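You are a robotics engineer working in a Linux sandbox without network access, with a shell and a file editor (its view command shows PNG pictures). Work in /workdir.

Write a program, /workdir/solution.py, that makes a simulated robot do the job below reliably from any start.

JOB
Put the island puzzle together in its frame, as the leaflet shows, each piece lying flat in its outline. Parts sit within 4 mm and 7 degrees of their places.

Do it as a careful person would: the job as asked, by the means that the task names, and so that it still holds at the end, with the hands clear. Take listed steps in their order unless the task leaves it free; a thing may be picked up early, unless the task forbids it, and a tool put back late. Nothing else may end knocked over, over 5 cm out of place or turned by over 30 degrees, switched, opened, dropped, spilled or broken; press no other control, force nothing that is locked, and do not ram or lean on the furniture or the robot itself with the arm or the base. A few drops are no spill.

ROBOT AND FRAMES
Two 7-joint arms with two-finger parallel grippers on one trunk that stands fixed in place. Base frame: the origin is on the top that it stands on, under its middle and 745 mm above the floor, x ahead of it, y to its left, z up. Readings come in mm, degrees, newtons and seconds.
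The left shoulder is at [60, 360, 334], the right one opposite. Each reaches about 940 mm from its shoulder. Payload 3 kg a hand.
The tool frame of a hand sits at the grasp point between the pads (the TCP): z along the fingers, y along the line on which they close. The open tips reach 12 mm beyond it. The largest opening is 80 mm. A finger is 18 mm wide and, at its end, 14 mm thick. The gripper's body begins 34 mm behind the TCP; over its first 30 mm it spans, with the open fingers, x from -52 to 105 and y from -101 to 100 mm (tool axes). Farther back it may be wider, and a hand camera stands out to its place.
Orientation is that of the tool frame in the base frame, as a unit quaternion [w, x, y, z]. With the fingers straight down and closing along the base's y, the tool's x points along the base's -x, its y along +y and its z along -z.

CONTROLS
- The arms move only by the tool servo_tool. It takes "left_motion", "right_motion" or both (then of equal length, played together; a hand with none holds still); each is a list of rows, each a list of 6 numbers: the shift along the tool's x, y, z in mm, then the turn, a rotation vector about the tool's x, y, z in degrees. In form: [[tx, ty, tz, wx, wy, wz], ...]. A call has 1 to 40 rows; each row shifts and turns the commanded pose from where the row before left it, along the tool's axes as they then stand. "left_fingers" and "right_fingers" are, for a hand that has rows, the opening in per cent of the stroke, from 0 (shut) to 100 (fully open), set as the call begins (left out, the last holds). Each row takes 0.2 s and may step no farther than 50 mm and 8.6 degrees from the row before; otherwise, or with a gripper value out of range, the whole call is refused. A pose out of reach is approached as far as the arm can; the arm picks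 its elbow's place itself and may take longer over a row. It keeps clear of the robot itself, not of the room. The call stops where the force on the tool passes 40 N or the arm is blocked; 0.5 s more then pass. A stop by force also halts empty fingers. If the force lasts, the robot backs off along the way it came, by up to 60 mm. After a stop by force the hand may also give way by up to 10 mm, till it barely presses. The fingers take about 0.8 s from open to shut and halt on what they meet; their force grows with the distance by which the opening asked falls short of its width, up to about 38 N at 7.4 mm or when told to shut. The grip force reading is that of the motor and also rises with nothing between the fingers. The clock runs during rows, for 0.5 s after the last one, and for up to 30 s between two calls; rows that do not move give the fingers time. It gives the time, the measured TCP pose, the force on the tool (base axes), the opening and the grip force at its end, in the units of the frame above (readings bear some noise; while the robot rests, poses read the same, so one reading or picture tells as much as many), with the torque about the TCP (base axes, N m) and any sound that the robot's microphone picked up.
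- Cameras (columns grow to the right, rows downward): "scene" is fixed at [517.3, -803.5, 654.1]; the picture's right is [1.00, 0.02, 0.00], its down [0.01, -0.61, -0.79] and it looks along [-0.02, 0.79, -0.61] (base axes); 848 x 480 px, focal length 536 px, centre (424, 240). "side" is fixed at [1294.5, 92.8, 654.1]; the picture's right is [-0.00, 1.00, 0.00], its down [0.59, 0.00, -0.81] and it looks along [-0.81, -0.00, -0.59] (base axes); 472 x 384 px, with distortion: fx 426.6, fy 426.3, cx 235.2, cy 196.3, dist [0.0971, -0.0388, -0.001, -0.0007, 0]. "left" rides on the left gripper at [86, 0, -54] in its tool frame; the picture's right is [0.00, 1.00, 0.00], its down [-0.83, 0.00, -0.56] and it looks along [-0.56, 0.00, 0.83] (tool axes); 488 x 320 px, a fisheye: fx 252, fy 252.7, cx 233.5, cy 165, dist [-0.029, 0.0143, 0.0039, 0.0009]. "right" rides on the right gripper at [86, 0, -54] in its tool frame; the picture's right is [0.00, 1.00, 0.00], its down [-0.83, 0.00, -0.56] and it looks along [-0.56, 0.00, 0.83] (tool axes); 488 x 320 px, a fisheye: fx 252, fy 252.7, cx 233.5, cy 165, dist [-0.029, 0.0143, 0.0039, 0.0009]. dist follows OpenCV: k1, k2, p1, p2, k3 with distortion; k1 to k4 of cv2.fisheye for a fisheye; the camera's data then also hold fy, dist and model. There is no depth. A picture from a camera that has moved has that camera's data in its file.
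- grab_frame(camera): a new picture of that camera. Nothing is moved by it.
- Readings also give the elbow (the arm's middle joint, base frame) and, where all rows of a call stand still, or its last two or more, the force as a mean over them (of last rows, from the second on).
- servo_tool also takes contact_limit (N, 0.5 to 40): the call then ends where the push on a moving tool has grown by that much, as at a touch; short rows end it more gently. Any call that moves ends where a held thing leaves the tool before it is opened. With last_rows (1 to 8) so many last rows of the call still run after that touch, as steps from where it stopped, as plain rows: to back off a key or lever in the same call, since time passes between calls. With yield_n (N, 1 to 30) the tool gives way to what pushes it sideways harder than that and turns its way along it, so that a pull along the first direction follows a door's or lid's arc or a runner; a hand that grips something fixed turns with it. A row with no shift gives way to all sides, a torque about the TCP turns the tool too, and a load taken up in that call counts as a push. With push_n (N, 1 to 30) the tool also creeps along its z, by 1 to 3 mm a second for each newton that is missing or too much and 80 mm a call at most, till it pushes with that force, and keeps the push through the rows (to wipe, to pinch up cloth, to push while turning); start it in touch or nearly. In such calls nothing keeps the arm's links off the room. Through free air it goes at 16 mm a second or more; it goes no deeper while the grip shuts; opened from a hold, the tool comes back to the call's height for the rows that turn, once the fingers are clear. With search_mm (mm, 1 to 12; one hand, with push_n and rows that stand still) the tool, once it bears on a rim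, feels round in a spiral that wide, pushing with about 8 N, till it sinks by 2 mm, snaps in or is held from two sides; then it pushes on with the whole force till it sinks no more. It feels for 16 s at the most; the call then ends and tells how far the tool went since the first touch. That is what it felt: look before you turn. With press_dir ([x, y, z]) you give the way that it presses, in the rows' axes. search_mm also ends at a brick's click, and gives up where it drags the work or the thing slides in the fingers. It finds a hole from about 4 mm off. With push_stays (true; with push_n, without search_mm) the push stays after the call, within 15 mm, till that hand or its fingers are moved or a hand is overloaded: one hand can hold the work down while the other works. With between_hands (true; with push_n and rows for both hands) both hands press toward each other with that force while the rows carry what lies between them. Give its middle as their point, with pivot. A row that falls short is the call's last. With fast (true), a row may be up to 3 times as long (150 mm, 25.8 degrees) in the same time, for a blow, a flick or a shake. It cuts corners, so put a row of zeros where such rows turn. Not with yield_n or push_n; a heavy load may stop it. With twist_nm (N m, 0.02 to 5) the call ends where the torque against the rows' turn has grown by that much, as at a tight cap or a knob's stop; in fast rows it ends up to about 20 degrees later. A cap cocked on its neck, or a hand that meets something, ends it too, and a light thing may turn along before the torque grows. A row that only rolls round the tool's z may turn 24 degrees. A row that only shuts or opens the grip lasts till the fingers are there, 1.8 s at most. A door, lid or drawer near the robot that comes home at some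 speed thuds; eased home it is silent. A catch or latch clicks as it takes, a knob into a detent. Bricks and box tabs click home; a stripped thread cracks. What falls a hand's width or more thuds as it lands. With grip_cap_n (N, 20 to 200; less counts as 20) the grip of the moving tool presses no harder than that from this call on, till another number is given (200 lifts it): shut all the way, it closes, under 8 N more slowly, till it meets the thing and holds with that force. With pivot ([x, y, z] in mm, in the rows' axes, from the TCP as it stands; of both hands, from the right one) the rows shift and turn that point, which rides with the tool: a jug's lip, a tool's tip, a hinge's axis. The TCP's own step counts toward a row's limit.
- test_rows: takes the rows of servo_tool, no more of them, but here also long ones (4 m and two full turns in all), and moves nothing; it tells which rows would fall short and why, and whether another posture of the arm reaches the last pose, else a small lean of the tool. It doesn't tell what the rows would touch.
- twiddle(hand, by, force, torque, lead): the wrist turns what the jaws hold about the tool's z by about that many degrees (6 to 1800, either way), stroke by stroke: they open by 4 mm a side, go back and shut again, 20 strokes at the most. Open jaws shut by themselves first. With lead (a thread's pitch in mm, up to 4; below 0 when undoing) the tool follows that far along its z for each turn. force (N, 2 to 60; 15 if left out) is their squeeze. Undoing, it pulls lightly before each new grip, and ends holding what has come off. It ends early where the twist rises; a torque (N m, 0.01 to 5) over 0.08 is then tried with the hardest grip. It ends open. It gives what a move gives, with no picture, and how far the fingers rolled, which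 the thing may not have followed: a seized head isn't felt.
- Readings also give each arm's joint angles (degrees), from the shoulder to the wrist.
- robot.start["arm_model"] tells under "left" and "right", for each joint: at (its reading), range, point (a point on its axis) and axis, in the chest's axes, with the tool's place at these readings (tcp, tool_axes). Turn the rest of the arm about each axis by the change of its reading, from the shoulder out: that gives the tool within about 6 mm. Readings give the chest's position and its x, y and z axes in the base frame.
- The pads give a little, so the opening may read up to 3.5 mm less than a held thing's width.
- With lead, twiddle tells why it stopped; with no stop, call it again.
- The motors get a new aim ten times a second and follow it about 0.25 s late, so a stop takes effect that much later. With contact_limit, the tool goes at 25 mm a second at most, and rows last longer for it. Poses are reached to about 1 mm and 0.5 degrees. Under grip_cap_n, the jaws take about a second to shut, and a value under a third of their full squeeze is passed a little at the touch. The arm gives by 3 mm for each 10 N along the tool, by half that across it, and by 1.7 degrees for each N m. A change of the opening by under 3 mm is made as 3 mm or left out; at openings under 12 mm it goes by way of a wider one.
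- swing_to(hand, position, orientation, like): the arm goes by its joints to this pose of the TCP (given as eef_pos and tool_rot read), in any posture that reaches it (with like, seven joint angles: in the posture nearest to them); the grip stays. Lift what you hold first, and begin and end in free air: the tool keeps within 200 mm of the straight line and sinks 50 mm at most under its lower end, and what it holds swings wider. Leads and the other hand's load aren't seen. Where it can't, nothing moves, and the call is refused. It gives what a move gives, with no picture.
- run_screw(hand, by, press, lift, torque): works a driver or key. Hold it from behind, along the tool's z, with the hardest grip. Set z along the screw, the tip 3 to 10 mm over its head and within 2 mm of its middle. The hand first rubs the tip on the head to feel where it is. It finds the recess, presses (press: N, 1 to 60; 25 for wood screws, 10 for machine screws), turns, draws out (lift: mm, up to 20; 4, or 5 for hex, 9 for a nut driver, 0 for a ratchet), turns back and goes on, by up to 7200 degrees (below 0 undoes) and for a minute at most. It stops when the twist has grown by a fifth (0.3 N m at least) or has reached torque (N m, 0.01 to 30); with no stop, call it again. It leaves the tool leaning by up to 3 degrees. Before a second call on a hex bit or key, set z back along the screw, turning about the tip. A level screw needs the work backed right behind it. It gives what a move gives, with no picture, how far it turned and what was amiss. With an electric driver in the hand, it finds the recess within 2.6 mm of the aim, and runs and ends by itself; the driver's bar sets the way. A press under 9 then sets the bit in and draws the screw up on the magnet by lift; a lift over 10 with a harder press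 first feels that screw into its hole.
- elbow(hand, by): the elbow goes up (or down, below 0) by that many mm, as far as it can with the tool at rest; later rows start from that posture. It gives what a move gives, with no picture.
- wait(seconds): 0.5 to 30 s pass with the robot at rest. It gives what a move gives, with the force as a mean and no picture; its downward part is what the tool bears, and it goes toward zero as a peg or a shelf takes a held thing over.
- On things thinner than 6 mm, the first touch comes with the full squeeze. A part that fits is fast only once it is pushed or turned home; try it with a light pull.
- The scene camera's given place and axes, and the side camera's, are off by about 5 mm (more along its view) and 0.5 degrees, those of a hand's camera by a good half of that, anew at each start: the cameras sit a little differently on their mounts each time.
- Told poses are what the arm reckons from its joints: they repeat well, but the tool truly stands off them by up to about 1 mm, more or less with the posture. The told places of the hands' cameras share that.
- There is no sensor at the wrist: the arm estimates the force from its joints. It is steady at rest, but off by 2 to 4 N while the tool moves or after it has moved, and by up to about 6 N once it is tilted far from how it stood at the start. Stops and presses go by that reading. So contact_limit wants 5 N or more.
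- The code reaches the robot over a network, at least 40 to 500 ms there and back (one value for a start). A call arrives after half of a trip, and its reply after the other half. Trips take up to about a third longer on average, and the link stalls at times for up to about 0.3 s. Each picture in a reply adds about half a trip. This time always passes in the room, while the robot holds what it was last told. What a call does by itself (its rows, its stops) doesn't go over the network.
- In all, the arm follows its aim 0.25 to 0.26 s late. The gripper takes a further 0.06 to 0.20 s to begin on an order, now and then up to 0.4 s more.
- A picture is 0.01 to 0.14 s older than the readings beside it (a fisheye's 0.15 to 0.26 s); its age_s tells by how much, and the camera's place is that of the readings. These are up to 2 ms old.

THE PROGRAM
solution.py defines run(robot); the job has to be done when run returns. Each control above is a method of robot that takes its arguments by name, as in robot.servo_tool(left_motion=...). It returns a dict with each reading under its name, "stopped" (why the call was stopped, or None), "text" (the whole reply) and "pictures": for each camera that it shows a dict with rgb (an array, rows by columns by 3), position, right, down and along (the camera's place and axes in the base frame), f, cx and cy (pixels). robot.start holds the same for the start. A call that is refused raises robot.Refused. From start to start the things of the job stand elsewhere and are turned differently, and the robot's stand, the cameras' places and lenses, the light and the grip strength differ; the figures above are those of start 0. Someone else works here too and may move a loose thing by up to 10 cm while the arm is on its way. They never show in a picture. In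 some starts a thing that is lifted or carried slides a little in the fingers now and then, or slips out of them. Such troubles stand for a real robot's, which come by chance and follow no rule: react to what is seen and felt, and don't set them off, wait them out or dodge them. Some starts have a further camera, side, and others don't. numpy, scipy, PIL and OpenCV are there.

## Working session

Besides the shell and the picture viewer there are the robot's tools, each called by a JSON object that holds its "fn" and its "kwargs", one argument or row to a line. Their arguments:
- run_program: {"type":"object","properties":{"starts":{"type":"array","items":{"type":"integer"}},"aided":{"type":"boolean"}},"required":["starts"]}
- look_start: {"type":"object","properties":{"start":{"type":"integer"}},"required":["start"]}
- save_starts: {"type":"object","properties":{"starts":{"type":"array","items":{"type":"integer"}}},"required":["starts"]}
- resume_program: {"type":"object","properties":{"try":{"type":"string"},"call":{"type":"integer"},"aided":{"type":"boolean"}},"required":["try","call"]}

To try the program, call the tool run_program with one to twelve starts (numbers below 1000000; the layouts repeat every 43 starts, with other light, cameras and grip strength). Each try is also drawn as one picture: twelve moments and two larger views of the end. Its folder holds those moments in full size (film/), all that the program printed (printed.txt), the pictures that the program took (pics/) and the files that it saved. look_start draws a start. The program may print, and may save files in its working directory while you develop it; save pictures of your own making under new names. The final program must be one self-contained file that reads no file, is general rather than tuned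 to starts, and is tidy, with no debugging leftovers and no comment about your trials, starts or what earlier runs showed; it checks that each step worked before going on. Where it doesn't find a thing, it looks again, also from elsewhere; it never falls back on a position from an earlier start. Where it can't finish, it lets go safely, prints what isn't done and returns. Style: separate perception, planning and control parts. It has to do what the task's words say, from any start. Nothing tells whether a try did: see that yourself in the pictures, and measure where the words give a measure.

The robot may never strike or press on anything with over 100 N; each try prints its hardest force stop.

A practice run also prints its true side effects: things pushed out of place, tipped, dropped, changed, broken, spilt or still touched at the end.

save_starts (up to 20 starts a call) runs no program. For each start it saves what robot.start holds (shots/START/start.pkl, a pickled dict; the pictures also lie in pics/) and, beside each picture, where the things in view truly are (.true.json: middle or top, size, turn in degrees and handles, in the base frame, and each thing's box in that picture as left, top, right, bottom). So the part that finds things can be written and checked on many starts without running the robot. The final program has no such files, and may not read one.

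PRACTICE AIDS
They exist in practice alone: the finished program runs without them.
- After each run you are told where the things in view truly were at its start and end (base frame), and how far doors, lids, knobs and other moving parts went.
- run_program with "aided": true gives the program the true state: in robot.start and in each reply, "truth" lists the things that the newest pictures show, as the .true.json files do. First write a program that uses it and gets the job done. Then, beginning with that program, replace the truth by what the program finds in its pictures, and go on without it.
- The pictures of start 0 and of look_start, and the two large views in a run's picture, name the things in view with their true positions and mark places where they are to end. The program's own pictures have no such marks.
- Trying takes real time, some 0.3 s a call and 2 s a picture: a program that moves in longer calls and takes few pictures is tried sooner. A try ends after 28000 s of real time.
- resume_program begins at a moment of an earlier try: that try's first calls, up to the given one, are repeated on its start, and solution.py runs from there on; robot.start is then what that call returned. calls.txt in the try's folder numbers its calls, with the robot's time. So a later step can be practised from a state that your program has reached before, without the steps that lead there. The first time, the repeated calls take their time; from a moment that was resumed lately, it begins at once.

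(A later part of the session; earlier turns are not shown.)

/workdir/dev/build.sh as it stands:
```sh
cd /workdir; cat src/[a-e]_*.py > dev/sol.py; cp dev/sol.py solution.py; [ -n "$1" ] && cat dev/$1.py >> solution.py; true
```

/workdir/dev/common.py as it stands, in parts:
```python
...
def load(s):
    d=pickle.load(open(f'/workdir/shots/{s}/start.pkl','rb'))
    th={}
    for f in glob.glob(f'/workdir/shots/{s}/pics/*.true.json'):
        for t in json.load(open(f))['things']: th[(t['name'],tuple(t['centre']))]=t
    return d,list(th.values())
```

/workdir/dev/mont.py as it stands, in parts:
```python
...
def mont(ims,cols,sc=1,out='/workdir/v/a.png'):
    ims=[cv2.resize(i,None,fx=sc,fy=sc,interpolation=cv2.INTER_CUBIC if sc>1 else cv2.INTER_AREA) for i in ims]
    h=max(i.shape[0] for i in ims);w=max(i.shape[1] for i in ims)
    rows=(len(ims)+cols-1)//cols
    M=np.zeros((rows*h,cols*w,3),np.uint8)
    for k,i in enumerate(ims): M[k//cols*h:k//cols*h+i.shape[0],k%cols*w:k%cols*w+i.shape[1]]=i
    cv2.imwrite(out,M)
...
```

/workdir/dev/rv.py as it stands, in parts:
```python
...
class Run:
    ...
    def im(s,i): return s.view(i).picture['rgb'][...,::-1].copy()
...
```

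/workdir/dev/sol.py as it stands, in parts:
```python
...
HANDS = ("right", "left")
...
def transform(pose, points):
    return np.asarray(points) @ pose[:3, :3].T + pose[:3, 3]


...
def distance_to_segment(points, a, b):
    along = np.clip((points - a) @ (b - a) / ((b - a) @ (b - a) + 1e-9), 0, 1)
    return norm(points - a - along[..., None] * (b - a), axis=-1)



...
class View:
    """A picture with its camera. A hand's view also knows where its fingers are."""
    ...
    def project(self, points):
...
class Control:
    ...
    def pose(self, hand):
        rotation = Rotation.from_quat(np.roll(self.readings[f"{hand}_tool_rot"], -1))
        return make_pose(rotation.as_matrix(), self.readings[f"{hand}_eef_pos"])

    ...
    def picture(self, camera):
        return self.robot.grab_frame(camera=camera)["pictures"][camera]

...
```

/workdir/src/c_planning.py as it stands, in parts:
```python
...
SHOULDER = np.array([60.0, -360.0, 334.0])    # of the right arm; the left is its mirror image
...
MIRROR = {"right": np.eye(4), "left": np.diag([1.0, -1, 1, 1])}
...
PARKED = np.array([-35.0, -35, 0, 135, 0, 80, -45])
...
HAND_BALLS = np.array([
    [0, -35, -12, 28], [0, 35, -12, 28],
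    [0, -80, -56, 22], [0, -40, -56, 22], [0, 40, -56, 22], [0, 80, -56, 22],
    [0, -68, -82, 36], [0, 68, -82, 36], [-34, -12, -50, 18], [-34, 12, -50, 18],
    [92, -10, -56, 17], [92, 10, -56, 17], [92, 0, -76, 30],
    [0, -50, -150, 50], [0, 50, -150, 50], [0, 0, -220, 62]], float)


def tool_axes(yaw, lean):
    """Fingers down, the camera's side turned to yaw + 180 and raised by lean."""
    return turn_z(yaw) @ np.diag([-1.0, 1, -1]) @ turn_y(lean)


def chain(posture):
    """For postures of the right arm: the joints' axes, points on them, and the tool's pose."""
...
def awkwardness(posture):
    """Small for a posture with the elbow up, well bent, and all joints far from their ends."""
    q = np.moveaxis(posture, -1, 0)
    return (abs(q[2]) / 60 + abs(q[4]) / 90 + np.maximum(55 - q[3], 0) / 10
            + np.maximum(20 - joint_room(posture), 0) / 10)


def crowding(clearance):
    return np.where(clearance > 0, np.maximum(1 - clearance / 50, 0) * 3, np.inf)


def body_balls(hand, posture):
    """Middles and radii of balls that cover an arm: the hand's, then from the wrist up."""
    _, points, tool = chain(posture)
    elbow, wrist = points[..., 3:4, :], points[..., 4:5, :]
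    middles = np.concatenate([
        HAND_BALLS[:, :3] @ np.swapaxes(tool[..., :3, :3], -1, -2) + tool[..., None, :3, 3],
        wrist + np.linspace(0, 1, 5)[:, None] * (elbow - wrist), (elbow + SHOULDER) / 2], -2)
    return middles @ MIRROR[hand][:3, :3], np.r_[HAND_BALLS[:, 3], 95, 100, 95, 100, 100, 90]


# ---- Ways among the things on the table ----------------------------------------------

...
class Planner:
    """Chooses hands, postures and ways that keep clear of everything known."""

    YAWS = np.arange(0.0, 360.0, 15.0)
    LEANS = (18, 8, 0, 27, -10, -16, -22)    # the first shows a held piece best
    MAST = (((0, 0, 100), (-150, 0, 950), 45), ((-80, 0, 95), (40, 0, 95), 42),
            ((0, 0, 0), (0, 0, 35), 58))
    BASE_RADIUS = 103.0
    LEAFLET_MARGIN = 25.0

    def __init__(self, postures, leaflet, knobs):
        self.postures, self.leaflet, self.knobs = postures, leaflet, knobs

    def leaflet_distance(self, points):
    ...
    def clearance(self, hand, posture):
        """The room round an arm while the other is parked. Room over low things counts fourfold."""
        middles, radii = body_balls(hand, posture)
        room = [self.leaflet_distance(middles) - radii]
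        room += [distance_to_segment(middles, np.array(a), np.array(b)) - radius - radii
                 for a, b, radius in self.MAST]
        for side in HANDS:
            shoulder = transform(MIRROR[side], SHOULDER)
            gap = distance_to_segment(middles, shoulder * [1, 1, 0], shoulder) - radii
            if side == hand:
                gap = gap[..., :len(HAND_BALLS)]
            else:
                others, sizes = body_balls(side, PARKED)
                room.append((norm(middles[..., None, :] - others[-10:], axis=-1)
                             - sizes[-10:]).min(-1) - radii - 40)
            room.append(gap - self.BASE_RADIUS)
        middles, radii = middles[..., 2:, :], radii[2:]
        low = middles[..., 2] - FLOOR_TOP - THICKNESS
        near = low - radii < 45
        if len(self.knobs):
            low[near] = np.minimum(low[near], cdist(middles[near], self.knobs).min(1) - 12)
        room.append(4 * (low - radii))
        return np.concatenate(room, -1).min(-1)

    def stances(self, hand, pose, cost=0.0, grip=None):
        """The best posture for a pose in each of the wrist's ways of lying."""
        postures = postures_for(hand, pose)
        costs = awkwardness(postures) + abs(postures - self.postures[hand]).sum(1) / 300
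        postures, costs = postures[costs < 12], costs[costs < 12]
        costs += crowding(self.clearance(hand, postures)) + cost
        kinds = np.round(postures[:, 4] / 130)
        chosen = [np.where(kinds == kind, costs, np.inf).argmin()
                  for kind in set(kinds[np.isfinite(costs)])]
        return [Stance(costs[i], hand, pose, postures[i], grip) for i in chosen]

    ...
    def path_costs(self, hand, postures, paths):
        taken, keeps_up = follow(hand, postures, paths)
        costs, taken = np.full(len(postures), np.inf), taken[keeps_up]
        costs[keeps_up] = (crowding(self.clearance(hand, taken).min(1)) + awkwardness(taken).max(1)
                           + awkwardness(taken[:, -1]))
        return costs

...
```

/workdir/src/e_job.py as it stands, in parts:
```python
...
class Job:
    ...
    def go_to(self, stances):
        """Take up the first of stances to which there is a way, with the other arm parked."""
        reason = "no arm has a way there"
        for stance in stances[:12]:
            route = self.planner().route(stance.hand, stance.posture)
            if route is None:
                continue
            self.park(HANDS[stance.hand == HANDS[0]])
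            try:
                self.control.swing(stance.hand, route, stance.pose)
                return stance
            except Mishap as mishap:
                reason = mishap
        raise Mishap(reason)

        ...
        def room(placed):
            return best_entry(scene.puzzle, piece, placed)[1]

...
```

```bash
cd /workdir && python - <<'EOF'
s=open('src/c_planning.py').read()
s=s.replace('''[0, 0, -220, 62]], float)
''','''[0, 0, -220, 62]], float)
# Balls that cover the arm: a joint, a shift along its axis and one along the next joint's, a radius.
ARM_BALLS = np.array([
    [4, 0, 0, 58], [4, 0, 75, 55], [4, -80, 80, 45], [4, -160, 60, 48], [4, -240, 0, 60],
    [4, -320, 0, 60], [3, -58, 0, 60], [3, 58, 0, 60], [2, 230, 0, 64], [2, 130, 0, 64]])
SHOULDER_BALLS = np.array([[1, -85, 0, 65], [1, 85, 0, 58]])
''')
a=s.index('def body_balls');b=s.index('# ---- Ways among')
s=s[:a]+'''def body_balls(hand, posture, on_hand=HAND_BALLS, on_arm=ARM_BALLS):
    """Middles and radii of balls that cover an arm in postures, the hand's first."""
    axes, points, tool = chain(posture)
    joints = on_arm[:, 0]
    middles = np.concatenate([
        on_hand[:, :3] @ np.swapaxes(tool[..., :3, :3], -1, -2) + tool[..., None, :3, 3],
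        points[..., joints, :] + axes[..., joints, :] * on_arm[:, 1:2]
        + axes[..., joints + 1, :] * on_arm[:, 2:3]], -2)
    return middles @ MIRROR[hand][:3, :3], np.r_[on_hand[:, 3], on_arm[:, 3]]


'''+s[b:]
a=s.index('        for side in HANDS:\n            shoulder =');b=s.index('        middles, radii = middles[..., 2:, :]')
s=s[:a]+'''        for side in HANDS:
            shoulder = transform(MIRROR[side], SHOULDER)
            gap = distance_to_segment(middles, shoulder * [1, 1, 0], shoulder) - radii
            room.append(gap[..., :len(HAND_BALLS) if side == hand else None] - self.BASE_RADIUS)
        others, sizes = body_balls(other_hand(hand), PARKED, HAND_BALLS[-1:],
                                   np.vstack([ARM_BALLS, SHOULDER_BALLS]))
        gaps = (cdist(middles.reshape(-1, 3), others) - sizes).min(1)
        room.append(gaps.reshape(middles.shape[:-1]) - radii - 35)
'''+s[b:]
s=s.replace('''    def stances(self, hand, pose''','''    def strain(self, hand, posture):
        """A posture's awkwardness, and more if it turns the shoulder's bulge to the leaflet."""
        middles, radii = body_balls(hand, posture, HAND_BALLS[:0], SHOULDER_BALLS[:1])
        return awkwardness(posture) + 4 * (self.leaflet_distance(middles) < radii + 5)[..., 0]

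    def stances(self, hand, pose''')
s=s.replace("costs = awkwardness(postures) + abs(","costs = self.strain(hand, postures) + abs(")
s=s.replace("postures, costs = postures[costs < 12], costs[costs < 12]","postures, costs = postures[costs < 14], costs[costs < 14]")
s=s.replace('''        costs[keeps_up] = (crowding(self.clearance(hand, taken).min(1)) + awkwardness(taken).max(1)
                           + awkwardness(taken[:, -1]))''','''        costs[keeps_up] = (crowding(self.clearance(hand, taken).min(1))
                           + self.strain(hand, taken).max(1) + awkwardness(taken[:, -1]))''')
s=s.replace("LEANS = (18, 8, 0, 27, -10, -16, -22) ","LEANS = (18, 8, 0, 27, 35, -10, -16, -22) ")
s=s.replace('''def tool_axes(yaw, lean):''','''def other_hand(hand):
    return HANDS[hand == HANDS[0]]


def tool_axes(yaw, lean):''')
open('src/c_planning.py','w').write(s)
s=open('src/e_job.py').read()
s=s.replace("HANDS[stance.hand == HANDS[0]]","other_hand(stance.hand)")
open('src/e_job.py','w').write(s)
EOF
sh dev/build.sh log; cd dev; export OMP_NUM_THREADS=1 OPENBLAS_NUM_THREADS=1; python - <<'EOF'
from rv import *
from common import load
ims=[]
for s,c in ((0,'side'),(0,'scene'),(3,'side'),(5,'side')):
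    d,_=load(s);v=View(d['pictures'][c],np.eye(4),1);im=d['pictures'][c]['rgb'][...,::-1].copy()
    for h in HANDS:
        m,r=body_balls(h,np.array(d[h+'_joint angles']),HAND_BALLS,np.vstack([ARM_BALLS,SHOULDER_BALLS]))
        for p,q,k in zip(m,v.project(m),r): cv2.circle(im,tuple(q.astype(int).tolist()),int(k*v.picture['f']/((p-v.eye)@v.pose[:3,2])) if (p-v.eye)@v.pose[:3,2]>50 else 0,(0,0,255),1)
    ims.append(cv2.resize(im,None,fx=640/im.shape[1],fy=640/im.shape[1])[:360])
mont(ims,2)
EOF
```

```text
(no output)
```

View /workdir/v/a.png

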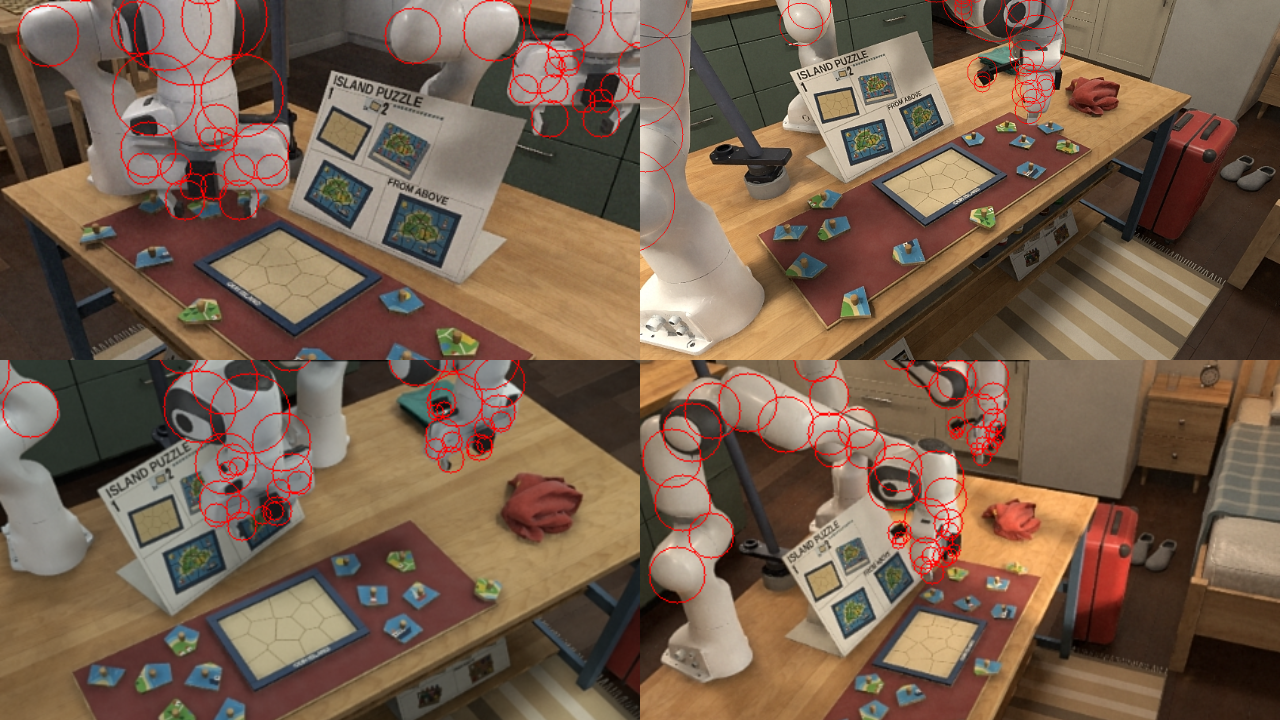

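```bash
cd /workdir && ls . src dev runs && wc -l src/*.py && cat src/a_head.py
```

```text
.:
dev
pics
runs
shots
solution.py
src
start0
v

dev:
build.sh
cam0.py
common.py
corners.pkl
draw.py
ek.py
exp_base.py
graph0.pkl
graph1.pkl
kin0.py
lay.pkl
log.py
marks.pkl
mont.py
o1.txt
o2.txt
rv.py
s1.py
s2.py
s3.py
s4.py
s5.py
sol.py
t1.py
t10.py
t11.py
t12.py
t13.py
t14.py
t15.py
t16.py
t17.py
t2.py
t3.py
t4.py
t5.py
t6.py
t7.py
t8.py
t9.py
truthp.py

runs:
003_start3
004_start3
005_start8
006_start8
007_start15
008_start3
009_start0
009_start2
009_start5

src:
a_head.py
b_perception.py
c_planning.py
d_control.py
e_job.py
  167 src/a_head.py
  759 src/b_perception.py
  394 src/c_planning.py
   88 src/d_control.py
  427 src/e_job.py
 1835 total
"""Put the island puzzle together in its frame.

The outlines are read from the frame's floor, each loose piece is recognised by
its shape, taken by its knob, measured again in the hand and set into its outline.

Parts: geometry, perception, planning, control, and the job that ties them together.
Lengths are in mm, angles in degrees, poses are 4 x 4 matrices.
"""
from dataclasses import dataclass, replace
from functools import cached_property
from itertools import combinations, product

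import cv2
import numpy as np
from numpy.linalg import inv, norm
from scipy import fft, ndimage
from scipy.optimize import least_squares, linprog
from scipy.sparse.csgraph import dijkstra
from scipy.spatial.distance import cdist
from scipy.spatial.transform import Rotation

# The puzzle. The frame's origin is the middle of its floor, a piece's the foot of its knob.
BOARD_TOP = 9.0
FLOOR_TOP = 14.0
RIM_HEIGHT = 7.0
FRAME_INNER = np.array([120.0, 90.0])    # half sizes
FRAME_OUTER = np.array([138.0, 108.0])
THICKNESS = 8.0
PLAY = 0.5                               # a piece is this much smaller than its outline, all round
PRINT_MARGIN = 0.2                       # bare wood round its print
KNOB_HEIGHT = 19.4
KNOB_RADIUS = 6.4                        # half way up; a mm less at its foot and top

# The leaflet leans back from its foot, whose middle is its origin.
LEAFLET_HALF_WIDTH = 210.0
LEAFLET_DEPTH = 195.0
LEAFLET_SLOPE = np.array([0.0, 136.0, 265.0])

HANDS = ("right", "left")


# ======================================================================================
# Geometry
# ======================================================================================

def wrapped(angle):
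    return (angle + 180) % 360 - 180


def turn_z(angle):
    """Rotation matrices about z for an array of angles."""
    c, s = np.cos(np.radians(angle)), np.sin(np.radians(angle))
    o = np.zeros_like(c)
    return np.stack([c, -s, o, s, c, o, o, o, o + 1], -1).reshape(np.shape(c) + (3, 3))


def turn_y(angle):
    """Rotation matrices about y for an array of angles."""
    c, s = np.cos(np.radians(angle)), np.sin(np.radians(angle))
    o = np.zeros_like(c)
    return np.stack([c, o, s, o, o + 1, o, -s, o, c], -1).reshape(np.shape(c) + (3, 3))


def make_pose(rotation, position):
    pose = np.zeros(np.shape(rotation)[:-2] + (4, 4))
    pose[..., :3, :3], pose[..., :3, 3], pose[..., 3, 3] = rotation, position, 1
    return pose


def flat_pose(x, y, z, yaw=0.0):
    return make_pose(turn_z(yaw), [x, y, z])


def motion(step):
    """The pose for six numbers: a shift and a rotation vector."""
    return make_pose(cv2.Rodrigues(np.radians(np.asarray(step[3:], float)))[0], step[:3])


def step_between(a, b):
    """The six numbers that lead from pose a to pose b, in the axes of a."""
    relative = inv(a) @ b
    return np.r_[relative[:3, 3], Rotation.from_matrix(relative[:3, :3]).as_rotvec(degrees=True)]


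def steps_along(poses, shift, turn):
    """Poses that lead from the first of poses through the others in steps of at most this size."""
    steps = []
    for a, b in zip(poses, poses[1:]):
        step = step_between(a, b)
        count = int(max(norm(step[:3]) / shift, norm(step[3:]) / turn)) + 1
        steps += [a @ motion(step * (i + 1) / count) for i in range(count)]
    return np.array(steps)


def is_near(a, b, distance, angle):
    step = step_between(a, b)
    return norm(step[:3]) < distance and norm(step[3:]) < angle


def transform(pose, points):
    return np.asarray(points) @ pose[:3, :3].T + pose[:3, 3]


def raised(pose, height):
    return flat_pose(0, 0, height) @ pose


def yaw_of(pose):
    return np.degrees(np.arctan2(pose[1, 0] - pose[0, 1], pose[0, 0] + pose[1, 1]))


def tilt_of(pose):
    return np.degrees(np.arccos(np.clip(pose[2, 2], -1, 1)))


def levelled(pose, z):
    return flat_pose(pose[0, 3], pose[1, 3], z, yaw_of(pose))


def at_height(points, z):
    points = np.asarray(points, float)
    return np.concatenate([points, np.full(points.shape[:-1] + (1,), z)], -1)


def unit(vectors):
    return vectors / (norm(vectors, axis=-1, keepdims=True) + 1e-12)


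def grid(middle, half_size, pitch):
    """Points (rows along x, columns along y) that cover a rectangle."""
    axes = [m + np.arange(-h + pitch / 2, h, pitch) for m, h in zip(middle, half_size)]
    return np.stack(np.meshgrid(*axes, indexing="ij"), -1)


def rectangle(half_size):
    return half_size * np.array([[-1, -1], [1, -1], [1, 1], [-1, 1]])


def sides_of(polygon):
    """Outward normals and offsets of the sides of a convex, anticlockwise polygon."""
    normals = unit((np.roll(polygon, -1, 0) - polygon)[:, ::-1] * [1, -1])
    return normals, (normals * polygon).sum(1)


def outside_by(polygon, points):
    """How far points lie outside a convex polygon (below 0 inside)."""
    normals, offsets = sides_of(polygon)
    return (points[..., :2] @ normals.T - offsets).max(-1)


def inset(polygon, by):
    normals, offsets = sides_of(polygon)
    return np.array([np.linalg.solve(normals[[i - 1, i]], offsets[[i - 1, i]] - by)
                     for i in range(len(polygon))])


def centroid(polygon):
    moments = cv2.moments(polygon.astype(np.float32))
    return np.array([moments["m10"], moments["m01"]]) / moments["m00"]


def distance_to_segment(points, a, b):
    along = np.clip((points - a) @ (b - a) / ((b - a) @ (b - a) + 1e-9), 0, 1)
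    return norm(points - a - along[..., None] * (b - a), axis=-1)
```

```bash
cd /workdir && cat src/c_planning.py
```

```text
# ======================================================================================
# Planning
# ======================================================================================

# ---- The order of the pieces and their room in the frame -----------------------------

ENTRY_REACH = 8.0    # a piece may go down this far beside its place and slide in
AMPLE_ROOM = 3.0


def best_entry(puzzle, piece, placed):
    """The offset at which a piece goes down with the most room round it, and that room."""
    rows, gaps = [], []
    for other, normal, gap, ends in puzzle.sides(piece):
        if other in placed:
            shift = puzzle.seat(other, placed[other]) @ inv(puzzle.seat(other))
            gap += min((transform(shift, at_height(ends, 0.0))[:, :2] - ends) @ normal)
        if other in placed or other < 0:
            rows.append([*normal, *-normal, 1])
            gaps.append(gap)
    x = linprog([0.02] * 4 + [-1], rows + [[0, 0, 0, 0, 1]], gaps + [AMPLE_ROOM],
                bounds=[(0, ENTRY_REACH)] * 4 + [(None, None)]).x
    return np.r_[x[:2] - x[2:4], 0.0], x[4]


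def placing_order(puzzle):
    """The reverse of taking the puzzle apart from its middle, the loosest piece first."""
    rest, order = {piece: np.zeros(3) for piece in puzzle.pieces}, []
    while rest:
        order.insert(0, max(rest, key=lambda piece: best_entry(puzzle, piece, rest)[1]
                            - norm(puzzle.middles[piece]) / 1000))
        del rest[order[0]]
    return order


def packing(puzzle, order):
    """Offsets, within their play, at which the pieces leave most room for those that follow."""
    rows, gaps = [], []
    for rank, piece in enumerate(order):
        for other, normal, gap, _ in puzzle.sides(piece):
            row = np.zeros((len(order), 5))    # a piece's offset at rest and on entry, and its room
            row[piece, :2] = normal
            if other >= 0:
                row[other, :2] = -normal
            rows.append(np.r_[row.ravel(), 0])
            gaps.append(gap)
            if other not in order[rank:]:
                for own, least in ((1, 0), (0, 1)):
                    row[piece] = [0, 0, *normal, own]
                    rows.append(np.r_[row.ravel(), least])
                    gaps.append(gap)
    bounds = [(-3 * PLAY, 3 * PLAY)] * 2 + [(-ENTRY_REACH, ENTRY_REACH)] * 2 + [(0, AMPLE_ROOM)]
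    x = linprog([0, 0, 0, 0, -0.1] * len(order) + [-1], rows, gaps,
                bounds=bounds * len(order) + bounds[-1:]).x
    offsets = at_height(x[:-1].reshape(-1, 5)[:, :2], 0.0)
    offsets[order[-1]] = 0.0
    return offsets


# ---- The arms ------------------------------------------------------------------------

SHOULDER = np.array([60.0, -360.0, 334.0])    # of the right arm; the left is its mirror image
UPPER_ARM = np.array([82.5, 0.0, 316.0])
FOREARM = np.array([-82.5, 0.0, 384.0])
WRIST = np.array([-88.0, 0.0, 207.0])
MIRROR = {"right": np.eye(4), "left": np.diag([1.0, -1, 1, 1])}
JOINT_LOW = np.array([-164.0, -99, -164, 6, -164, -33, -209])
JOINT_HIGH = np.array([164.0, 99, 164, 174, 164, 179, 119])
PARKED = np.array([-35.0, -35, 0, 135, 0, 80, -45])
CAMERA = np.array([86.0, 0.0, -54.0])
UPRIGHT_LEAN = 27.0    # at this lean the free part of the hand's picture looks straight down

# Balls (x, y, z, radius) in tool axes that cover the two fingers, then the gripper's body,
# its camera and the wrist.
HAND_BALLS = np.array([
    [0, -35, -12, 28], [0, 35, -12, 28],
    [0, -80, -56, 22], [0, -40, -56, 22], [0, 40, -56, 22], [0, 80, -56, 22],
    [0, -68, -82, 36], [0, 68, -82, 36], [-34, -12, -50, 18], [-34, 12, -50, 18],
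    [92, -10, -56, 17], [92, 10, -56, 17], [92, 0, -76, 30],
    [0, -50, -150, 50], [0, 50, -150, 50], [0, 0, -220, 62]], float)
# Balls that cover the arm: a joint, a shift along its axis and one along the next joint's, a radius.
ARM_BALLS = np.array([
    [4, 0, 0, 58], [4, 0, 75, 55], [4, -80, 80, 45], [4, -160, 60, 48], [4, -240, 0, 60],
    [4, -320, 0, 60], [3, -58, 0, 60], [3, 58, 0, 60], [2, 230, 0, 64], [2, 130, 0, 64]])
SHOULDER_BALLS = np.array([[1, -85, 0, 65], [1, 85, 0, 58]])


def other_hand(hand):
    return HANDS[hand == HANDS[0]]


def tool_axes(yaw, lean):
    """Fingers down, the camera's side turned to yaw + 180 and raised by lean."""
    return turn_z(yaw) @ np.diag([-1.0, 1, -1]) @ turn_y(lean)


def chain(posture):
    """For postures of the right arm: the joints' axes, points on them, and the tool's pose."""
    axes, points = [], []
    rotation, point = np.eye(3), np.broadcast_to(SHOULDER, posture.shape[:-1] + (3,))
    for joint, link in enumerate([None, None, UPPER_ARM, FOREARM, None, WRIST, None]):
        rotation = rotation @ (turn_y if joint % 2 else turn_z)(posture[..., joint])
        axes.append(rotation[..., 2 - joint % 2])
        points.append(point)
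        if link is not None:
            point = point + rotation @ link
    return np.stack(axes, -2), np.stack(points, -2), make_pose(rotation, point)


def tool_pose(hand, posture):
    return MIRROR[hand] @ chain(posture)[2] @ MIRROR[hand]


def joint_room(posture):
    return np.minimum(posture - JOINT_LOW, JOINT_HIGH - posture).min(-1)


def postures_for(hand, pose):
    """The postures that reach a pose, over the range of the last joint."""
    pose = MIRROR[hand] @ pose @ MIRROR[hand]
    q7 = np.arange(JOINT_LOW[6], JOINT_HIGH[6], 3.0)
    flange = pose[:3, :3] @ turn_z(-q7)
    wrist = pose[:3, 3] - SHOULDER - flange @ WRIST
    upper, fore = norm(UPPER_ARM), norm(FOREARM)
    found = []
    with np.errstate(invalid="ignore"):
        bend = np.arccos(((wrist ** 2).sum(1) - upper ** 2 - fore ** 2) / (2 * upper * fore))
        q4 = np.degrees(bend + np.arctan2(*UPPER_ARM[::2]) - np.arctan2(*FOREARM[::2]))
        along = (turn_y(-q4) @ UPPER_ARM + FOREARM)[:, 2]
        local = np.einsum("nji,nj->ni", flange, wrist)
        spread = np.arccos(along / np.hypot(local[:, 0], local[:, 2]))
        for flip, back in product((1, -1), repeat=2):
            q6 = wrapped(np.degrees(flip * spread - np.arctan2(local[:, 0], local[:, 2])))
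            across = np.einsum("nij,nj->ni", turn_y(q6), local)
            q5 = np.degrees(np.arctan2(across[:, 1], -across[:, 0]))
            rest = flange @ turn_y(-q6) @ turn_z(-q5) @ turn_y(-q4)
            shoulder = np.degrees([np.arctan2(back * rest[:, 1, 2], back * rest[:, 0, 2]),
                                   back * np.arccos(rest[:, 2, 2]),
                                   np.arctan2(back * rest[:, 2, 1], -back * rest[:, 2, 0])])
            found.append(np.column_stack([*shoulder, q4, q5, q6, q7]))
    found = np.concatenate(found)
    return found[joint_room(found) > 4]


def follow(hand, postures, paths):
    """The postures (start, step, joint) that the servo takes along paths, and which keep up."""
    paths, taken = MIRROR[hand] @ paths @ MIRROR[hand], []
    keeps_up = np.ones(len(postures), bool)
    for aims in np.moveaxis(paths, 1, 0):
        before = postures
        for _ in range(3):
            axes, points, tool = chain(postures)
            levers = np.cross(axes, tool[:, None, :3, 3] - points) / 1000
            slopes = np.concatenate([levers, axes], -1)
            turn = np.cross(tool[:, :3, :3], aims[:, :3, :3], axis=1).sum(2) / 2
            error = np.hstack([(aims - tool)[:, :3, 3] / 1000, turn])[..., None]
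            square = np.swapaxes(slopes, 1, 2) @ slopes + 1e-4 * np.eye(6)
            postures = postures + np.degrees(slopes @ np.linalg.solve(square, error))[..., 0]
        keeps_up &= (abs(error).max((1, 2)) < 0.001) & (abs(postures - before).max(1) < 20)
        keeps_up &= joint_room(postures) > 3
        taken.append(postures)
    return np.stack(taken, 1), keeps_up


def awkwardness(posture):
    """Small for a posture with the elbow up, well bent, and all joints far from their ends."""
    q = np.moveaxis(posture, -1, 0)
    return (abs(q[2]) / 60 + abs(q[4]) / 90 + np.maximum(55 - q[3], 0) / 10
            + np.maximum(20 - joint_room(posture), 0) / 10)


def crowding(clearance):
    return np.where(clearance > 0, np.maximum(1 - clearance / 50, 0) * 3, np.inf)


def body_balls(hand, posture, on_hand=HAND_BALLS, on_arm=ARM_BALLS):
    """Middles and radii of balls that cover an arm in postures, the hand's first."""
    axes, points, tool = chain(posture)
    joints = on_arm[:, 0]
    middles = np.concatenate([
        on_hand[:, :3] @ np.swapaxes(tool[..., :3, :3], -1, -2) + tool[..., None, :3, 3],
        points[..., joints, :] + axes[..., joints, :] * on_arm[:, 1:2]
        + axes[..., joints + 1, :] * on_arm[:, 2:3]], -2)
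    return middles @ MIRROR[hand][:3, :3], np.r_[on_hand[:, 3], on_arm[:, 3]]


# ---- Ways among the things on the table ----------------------------------------------

TRAVEL_HEIGHT = FLOOR_TOP + 2 * THICKNESS + KNOB_HEIGHT + 10    # of a carried piece's top
LOOK_HEIGHT = 55.0                                              # of the hand over its grasp


@dataclass
class Stance:
    """A hand at a pose. For a grasp: the tool's pose on the piece, and where the piece goes."""
    cost: float
    hand: str
    pose: np.ndarray
    posture: np.ndarray
    grip: np.ndarray = None
    goal: np.ndarray = None


def grip_pose(yaw, lean):
    """The tool on a knob, the finger tips just clear of the piece."""
    height = 3.0 + 8 * np.cos(np.radians(lean)) + 9 * abs(np.sin(np.radians(lean)))
    return make_pose(tool_axes(yaw, lean), [0, 0, height]) @ flat_pose(0, 0, -4)


def carry_ways(start, goal):
    """Ways (cost, poses) for a piece from above start to above goal, turning either way."""
    start, goal = (levelled(pose, max(TRAVEL_HEIGHT, pose[2, 3])) for pose in (start, goal))
    turn = wrapped(yaw_of(goal) - yaw_of(start))
    aside = unit((goal - start)[1::-1, 3] * [1, -1])
    for detour, turn in product((0, 90, -90), (turn, turn - np.copysign(360, turn))):
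        middle = (start + goal)[:2, 3] / 2 + detour * aside
        via = flat_pose(*middle, TRAVEL_HEIGHT, yaw_of(start) + turn / 2)
        yield abs(detour) / 60 + abs(turn) / 180, [start, via, goal]


def resting_places(start, board, frame, taken):
    """Free, flat places toward the frame where a piece can be put down to be gripped anew.

    Taken lists the other pieces as (shape, pose).
    """
    radius = 50.0
    places = at_height(grid(frame[:2, 3], (400, 400), 10.0).reshape(-1, 2), 0.0)
    local = transform(inv(frame), places)
    free = (outside_by(board, places) < -radius) & (outside_by(rectangle(FRAME_OUTER), local) > radius)
    free |= outside_by(rectangle(FRAME_INNER), local) < -radius
    free &= norm(places - start[:3, 3], axis=1) > radius
    for shape, pose in taken:
        free &= outside_by(shape, transform(inv(pose), places)) > radius
    places, chosen = places[free], []
    for pull in (3.0, 1.0, 0.5):
        if len(places):
            lengths = cdist(places, [start[:3, 3], frame[:3, 3]]) ** 2 @ [1, pull]
            chosen.append(places[lengths.argmin()])
            places = places[norm(places - chosen[-1], axis=1) > radius]
    return [flat_pose(x, y, THICKNESS + (FLOOR_TOP if in_frame else BOARD_TOP), yaw_of(start) + turn)
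            for x, y, z in chosen for turn in (0, -50, 50)
            for in_frame in [outside_by(rectangle(FRAME_INNER), transform(inv(frame), [x, y, z])) < 0]]


class Planner:
    """Chooses hands, postures and ways that keep clear of everything known."""

    YAWS = np.arange(0.0, 360.0, 15.0)
    LEANS = (18, 8, 0, 27, 35, -10, -16, -22)    # the first shows a held piece best
    MAST = (((0, 0, 100), (-150, 0, 950), 45), ((-80, 0, 95), (40, 0, 95), 42),
            ((0, 0, 0), (0, 0, 35), 58))
    BASE_RADIUS = 103.0
    LEAFLET_MARGIN = 25.0

    def __init__(self, postures, leaflet, knobs):
        self.postures, self.leaflet, self.knobs = postures, leaflet, knobs

    def leaflet_distance(self, points):
        if self.leaflet is None:
            return points[..., 2] - LEAFLET_SLOPE[2] - self.LEAFLET_MARGIN
        local = transform(inv(self.leaflet), points)
        section = np.array([[0, 0], [LEAFLET_DEPTH, 0], LEAFLET_SLOPE[1:]])
        beside = np.min([distance_to_segment(local[..., 1:], a, b)
                         for a, b in combinations(section, 2)], 0)
        beside *= outside_by(section, local[..., 1:]) > 0
        beyond = np.maximum(abs(local[..., 0]) - LEAFLET_HALF_WIDTH, 0)
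        return np.hypot(beside, beyond) - self.LEAFLET_MARGIN

    def clearance(self, hand, posture):
        """The room round an arm while the other is parked. Room over low things counts fourfold."""
        middles, radii = body_balls(hand, posture)
        room = [self.leaflet_distance(middles) - radii]
        room += [distance_to_segment(middles, np.array(a), np.array(b)) - radius - radii
                 for a, b, radius in self.MAST]
        for side in HANDS:
            shoulder = transform(MIRROR[side], SHOULDER)
            gap = distance_to_segment(middles, shoulder * [1, 1, 0], shoulder) - radii
            room.append(gap[..., :len(HAND_BALLS) if side == hand else None] - self.BASE_RADIUS)
        others, sizes = body_balls(other_hand(hand), PARKED, HAND_BALLS[-1:],
                                   np.vstack([ARM_BALLS, SHOULDER_BALLS]))
        gaps = (cdist(middles.reshape(-1, 3), others) - sizes).min(1)
        room.append(gaps.reshape(middles.shape[:-1]) - radii - 35)
        middles, radii = middles[..., 2:, :], radii[2:]
        low = middles[..., 2] - FLOOR_TOP - THICKNESS
        near = low - radii < 45
        if len(self.knobs):
            low[near] = np.minimum(low[near], cdist(middles[near], self.knobs).min(1) - 12)
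        room.append(4 * (low - radii))
        return np.concatenate(room, -1).min(-1)

    def strain(self, hand, posture):
        """A posture's awkwardness, and more if it turns the shoulder's bulge to the leaflet."""
        middles, radii = body_balls(hand, posture, HAND_BALLS[:0], SHOULDER_BALLS[:1])
        return awkwardness(posture) + 4 * (self.leaflet_distance(middles) < radii + 5)[..., 0]

    def stances(self, hand, pose, cost=0.0, grip=None):
        """The best posture for a pose in each of the wrist's ways of lying."""
        postures = postures_for(hand, pose)
        costs = self.strain(hand, postures) + abs(postures - self.postures[hand]).sum(1) / 300
        postures, costs = postures[costs < 14], costs[costs < 14]
        costs += crowding(self.clearance(hand, postures)) + cost
        kinds = np.round(postures[:, 4] / 130)
        chosen = [np.where(kinds == kind, costs, np.inf).argmin()
                  for kind in set(kinds[np.isfinite(costs)])]
        return [Stance(costs[i], hand, pose, postures[i], grip) for i in chosen]

    def viewpoints(self, target, distance, hands=HANDS, yaw=None, lean=UPRIGHT_LEAN):
        """Stances that look at a place from a distance, those nearest to yaw and lean first."""
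        found = []
        for hand, turn, extra in product(hands, self.YAWS, (0, -14, 14, -28)):
            axes = tool_axes((yaw or 0.0) + turn, lean + extra)
            eye = target - distance * (axes @ turn_y(-UPRIGHT_LEAN))[:, 2]
            cost = abs(extra) / 10 + (0 if yaw is None else abs(wrapped(turn)) / 15)
            found += self.stances(hand, make_pose(axes, eye - axes @ CAMERA), cost)
        return sorted(found, key=lambda stance: stance.cost)

    def path_costs(self, hand, postures, paths):
        taken, keeps_up = follow(hand, postures, paths)
        costs, taken = np.full(len(postures), np.inf), taken[keeps_up]
        costs[keeps_up] = (crowding(self.clearance(hand, taken).min(1))
                           + self.strain(hand, taken).max(1) + awkwardness(taken[:, -1]))
        return costs

    def fingers_fit(self, pose):
        """Whether the open fingers keep clear of the other knobs at a pose."""
        tips = transform(pose, [[0, -28, 5], [0, 28, 5]])
        return (distance_to_segment(self.knobs, *tips) > 18).all()

    def grasps(self, start, goals):
        """Stances over a piece from which it can be taken to one of goals, the best first."""
        found, above = [], start @ flat_pose(0, 0, LOOK_HEIGHT)
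        for hand in HANDS:
            stances = []
            for yaw, lean in product(self.YAWS, self.LEANS):
                grip = grip_pose(yaw, lean)
                if self.fingers_fit(start @ grip):
                    stances += self.stances(hand, above @ grip, abs(lean - self.LEANS[0]) / 12, grip)
            if not stances:
                continue
            grips = np.array([stance.grip for stance in stances])[:, None]
            postures = np.array([stance.posture for stance in stances])
            for goal in goals:
                for extra, way in carry_ways(start, goal):
                    if extra < 1.5 or len(found) < 5:
                        path = steps_along([above, start, *way, goal], 30, 10)
                        costs = self.path_costs(hand, postures, path @ grips) + extra
                        found += [replace(stance, cost=stance.cost + cost, goal=goal)
                                  for stance, cost in zip(stances, costs) if cost < np.inf]
        return sorted(found, key=lambda stance: stance.cost)

    def carry(self, hand, grip, start, goal):
        """The tool's way with a held piece to above goal, or None."""
        best_cost, best = np.inf, None
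        for extra, way in carry_ways(start, goal):
            path = steps_along([start, *way, goal], 30, 10) @ grip
            cost = self.path_costs(hand, self.postures[hand][None], path[None])[0] + extra
            if cost < best_cost:
                best_cost, best = cost, [pose @ grip for pose in way]
        return best

    def swing_cost(self, hand, a, b):
        """The cost of going from one posture to another with all joints moving evenly."""
        share = np.linspace(0, 1, int(abs(b - a)[:6].max() / 3) + 8)
        postures = a + share[:, None] * (b - a)
        places, room = tool_pose(hand, postures)[:, :3, 3], self.clearance(hand, postures)
        from_ends = cdist(places, places[[0, -1]]).min(1)
        lowest = min(places[0, 2], places[-1, 2], 80) - 3 + np.minimum(from_ends / 10, 25)
        if (places[:, 2] < lowest).any() or room.min() < min(0, room[0] - 1):
            return np.inf
        return 1 + abs(b - a).max() / 100 + np.maximum(1 - room / 40, 0).mean() * 4

    def route(self, hand, goal):
        """Postures to swing through with an empty hand, the last being goal, or None."""
        nodes = [self.postures[hand], goal]
        for end in nodes[:2]:
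            pose = tool_pose(hand, end)
            for height in (pose[2, 3] + 80, max(pose[2, 3] + 40, 400)):
                path = steps_along([pose, raised(pose, height - pose[2, 3])], 25, 10)
                taken, keeps_up = follow(hand, end[None], path[None])
                nodes += list(taken[keeps_up, -1])
            bearing = np.degrees(np.arctan2(*(chain(end)[2][:3, 3] - SHOULDER)[1::-1]))
            nodes += [np.r_[bearing, PARKED[1:6], end[6]], np.r_[bearing, 5, 0, 125, 0, 50, end[6]]]
        nodes = nodes[:2] + [node for node in nodes[2:] + [PARKED]
                             if self.clearance(hand, node) > 5 and joint_room(node) > 3]
        costs = [[self.swing_cost(hand, a, b) if i != j and j > 0 and i != 1 else np.inf
                  for j, b in enumerate(nodes)] for i, a in enumerate(nodes)]
        _, previous = dijkstra(np.array(costs), indices=0, return_predecessors=True)
        route, node = [], 1
        while node > 0:
            route.insert(0, nodes[node])
            node = previous[node]
        return route if node == 0 else None
```

```bash
cd /workdir && cat src/d_control.py
```

```text
# ======================================================================================
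# Control
# ======================================================================================

BRISK, STEADY, CAREFUL, CREEPING = (35, 8), (20, 7), (5, 2), (1.2, 0.6)    # mm and degrees a row
WIDE, OPEN, AJAR, SHUT = 100, 50, 34, 0                                    # per cent of the stroke
TOUCH_FORCE = 6.0


class Mishap(Exception):
    """A step has not worked."""


class Control:
    """Moves the hands and keeps the latest readings."""

    def __init__(self, robot):
        self.robot, self.readings = robot, robot.start
        self.aims = {hand: self.pose(hand) for hand in HANDS}
        self.strays = {hand: np.zeros(2) for hand in HANDS}

    def pose(self, hand):
        rotation = Rotation.from_quat(np.roll(self.readings[f"{hand}_tool_rot"], -1))
        return make_pose(rotation.as_matrix(), self.readings[f"{hand}_eef_pos"])

    def posture(self, hand):
        return np.array(self.readings[f"{hand}_joint angles"], float)

    def opening(self, hand):
        return self.readings[f"{hand}_opening"]

    def holds_knob(self, hand):
        return abs(self.opening(hand) - 2 * KNOB_RADIUS) < 5

    def picture(self, camera):
        return self.robot.grab_frame(camera=camera)["pictures"][camera]

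    def servo(self, hand, rows, **options):
        self.readings = self.robot.servo_tool(**{f"{hand}_motion": rows}, **options)
        return not self.readings["stopped"]

    def set_fingers(self, hand, opening):
        self.servo(hand, [[0.0] * 6] * 4, **{f"{hand}_fingers": opening})

    def move(self, hand, poses, pace, guarded=False):
        """Go straight through poses and come to rest. Tells whether the hand got there."""
        steps = [self.aims[hand], *steps_along([self.aims[hand], *poses], *pace)]
        rows = [step_between(a, b).tolist() for a, b in zip(steps, steps[1:])] + [[0.0] * 6] * 3
        options = {"contact_limit": TOUCH_FORCE} if guarded else {}
        arrived = all(self.servo(hand, rows[i:i + 40], **options) for i in range(0, len(rows), 40))
        arrived = arrived and is_near(self.pose(hand), poses[-1], 4, 2)
        self.aims[hand] = poses[-1] if arrived else self.pose(hand)
        return arrived

    def rise(self, hand, height, pace=BRISK):
        """Go straight up to a height, if below it."""
        lack = height - self.aims[hand][2, 3]
        return lack <= 0 or self.move(hand, [raised(self.aims[hand], lack)], pace)

    def lower(self, hand, poses):
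        """Creep down through poses, allowing for how the arm has strayed sideways in that before."""
        poses = [flat_pose(*-self.strays[hand], 0) @ pose for pose in poses]
        arrived = self.move(hand, poses, CREEPING, guarded=True)
        if arrived:
            self.strays[hand] += ((self.pose(hand) - poses[-1])[:2, 3] - self.strays[hand]) / 3
        return arrived

    def swing(self, hand, route, pose):
        """Go by the joints through a route of postures, the last of which reaches pose."""
        stops = []
        for a, b in zip([self.posture(hand), *route], route):
            stops += list(np.linspace(a, b, int(abs(b - a)[:6].max() / 70) + 2)[1:])
        for posture in stops:
            aim = pose if posture is stops[-1] else tool_pose(hand, posture)
            orientation = np.roll(Rotation.from_matrix(aim[:3, :3]).as_quat(), 1)
            try:
                self.readings = self.robot.swing_to(hand=hand, position=aim[:3, 3].tolist(),
                                                    orientation=orientation.tolist(),
                                                    like=posture.tolist())
            except self.robot.Refused as refusal:
                raise Mishap(f"the {hand} arm may not swing: {refusal}") from None
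            arrived = not self.readings["stopped"] and is_near(self.pose(hand), aim, 6, 3)
            self.aims[hand] = aim if arrived else self.pose(hand)
            if not arrived:
                raise Mishap(f"the {hand} arm was stopped on its way")
        self.readings = self.robot.wait(seconds=0.6)
```

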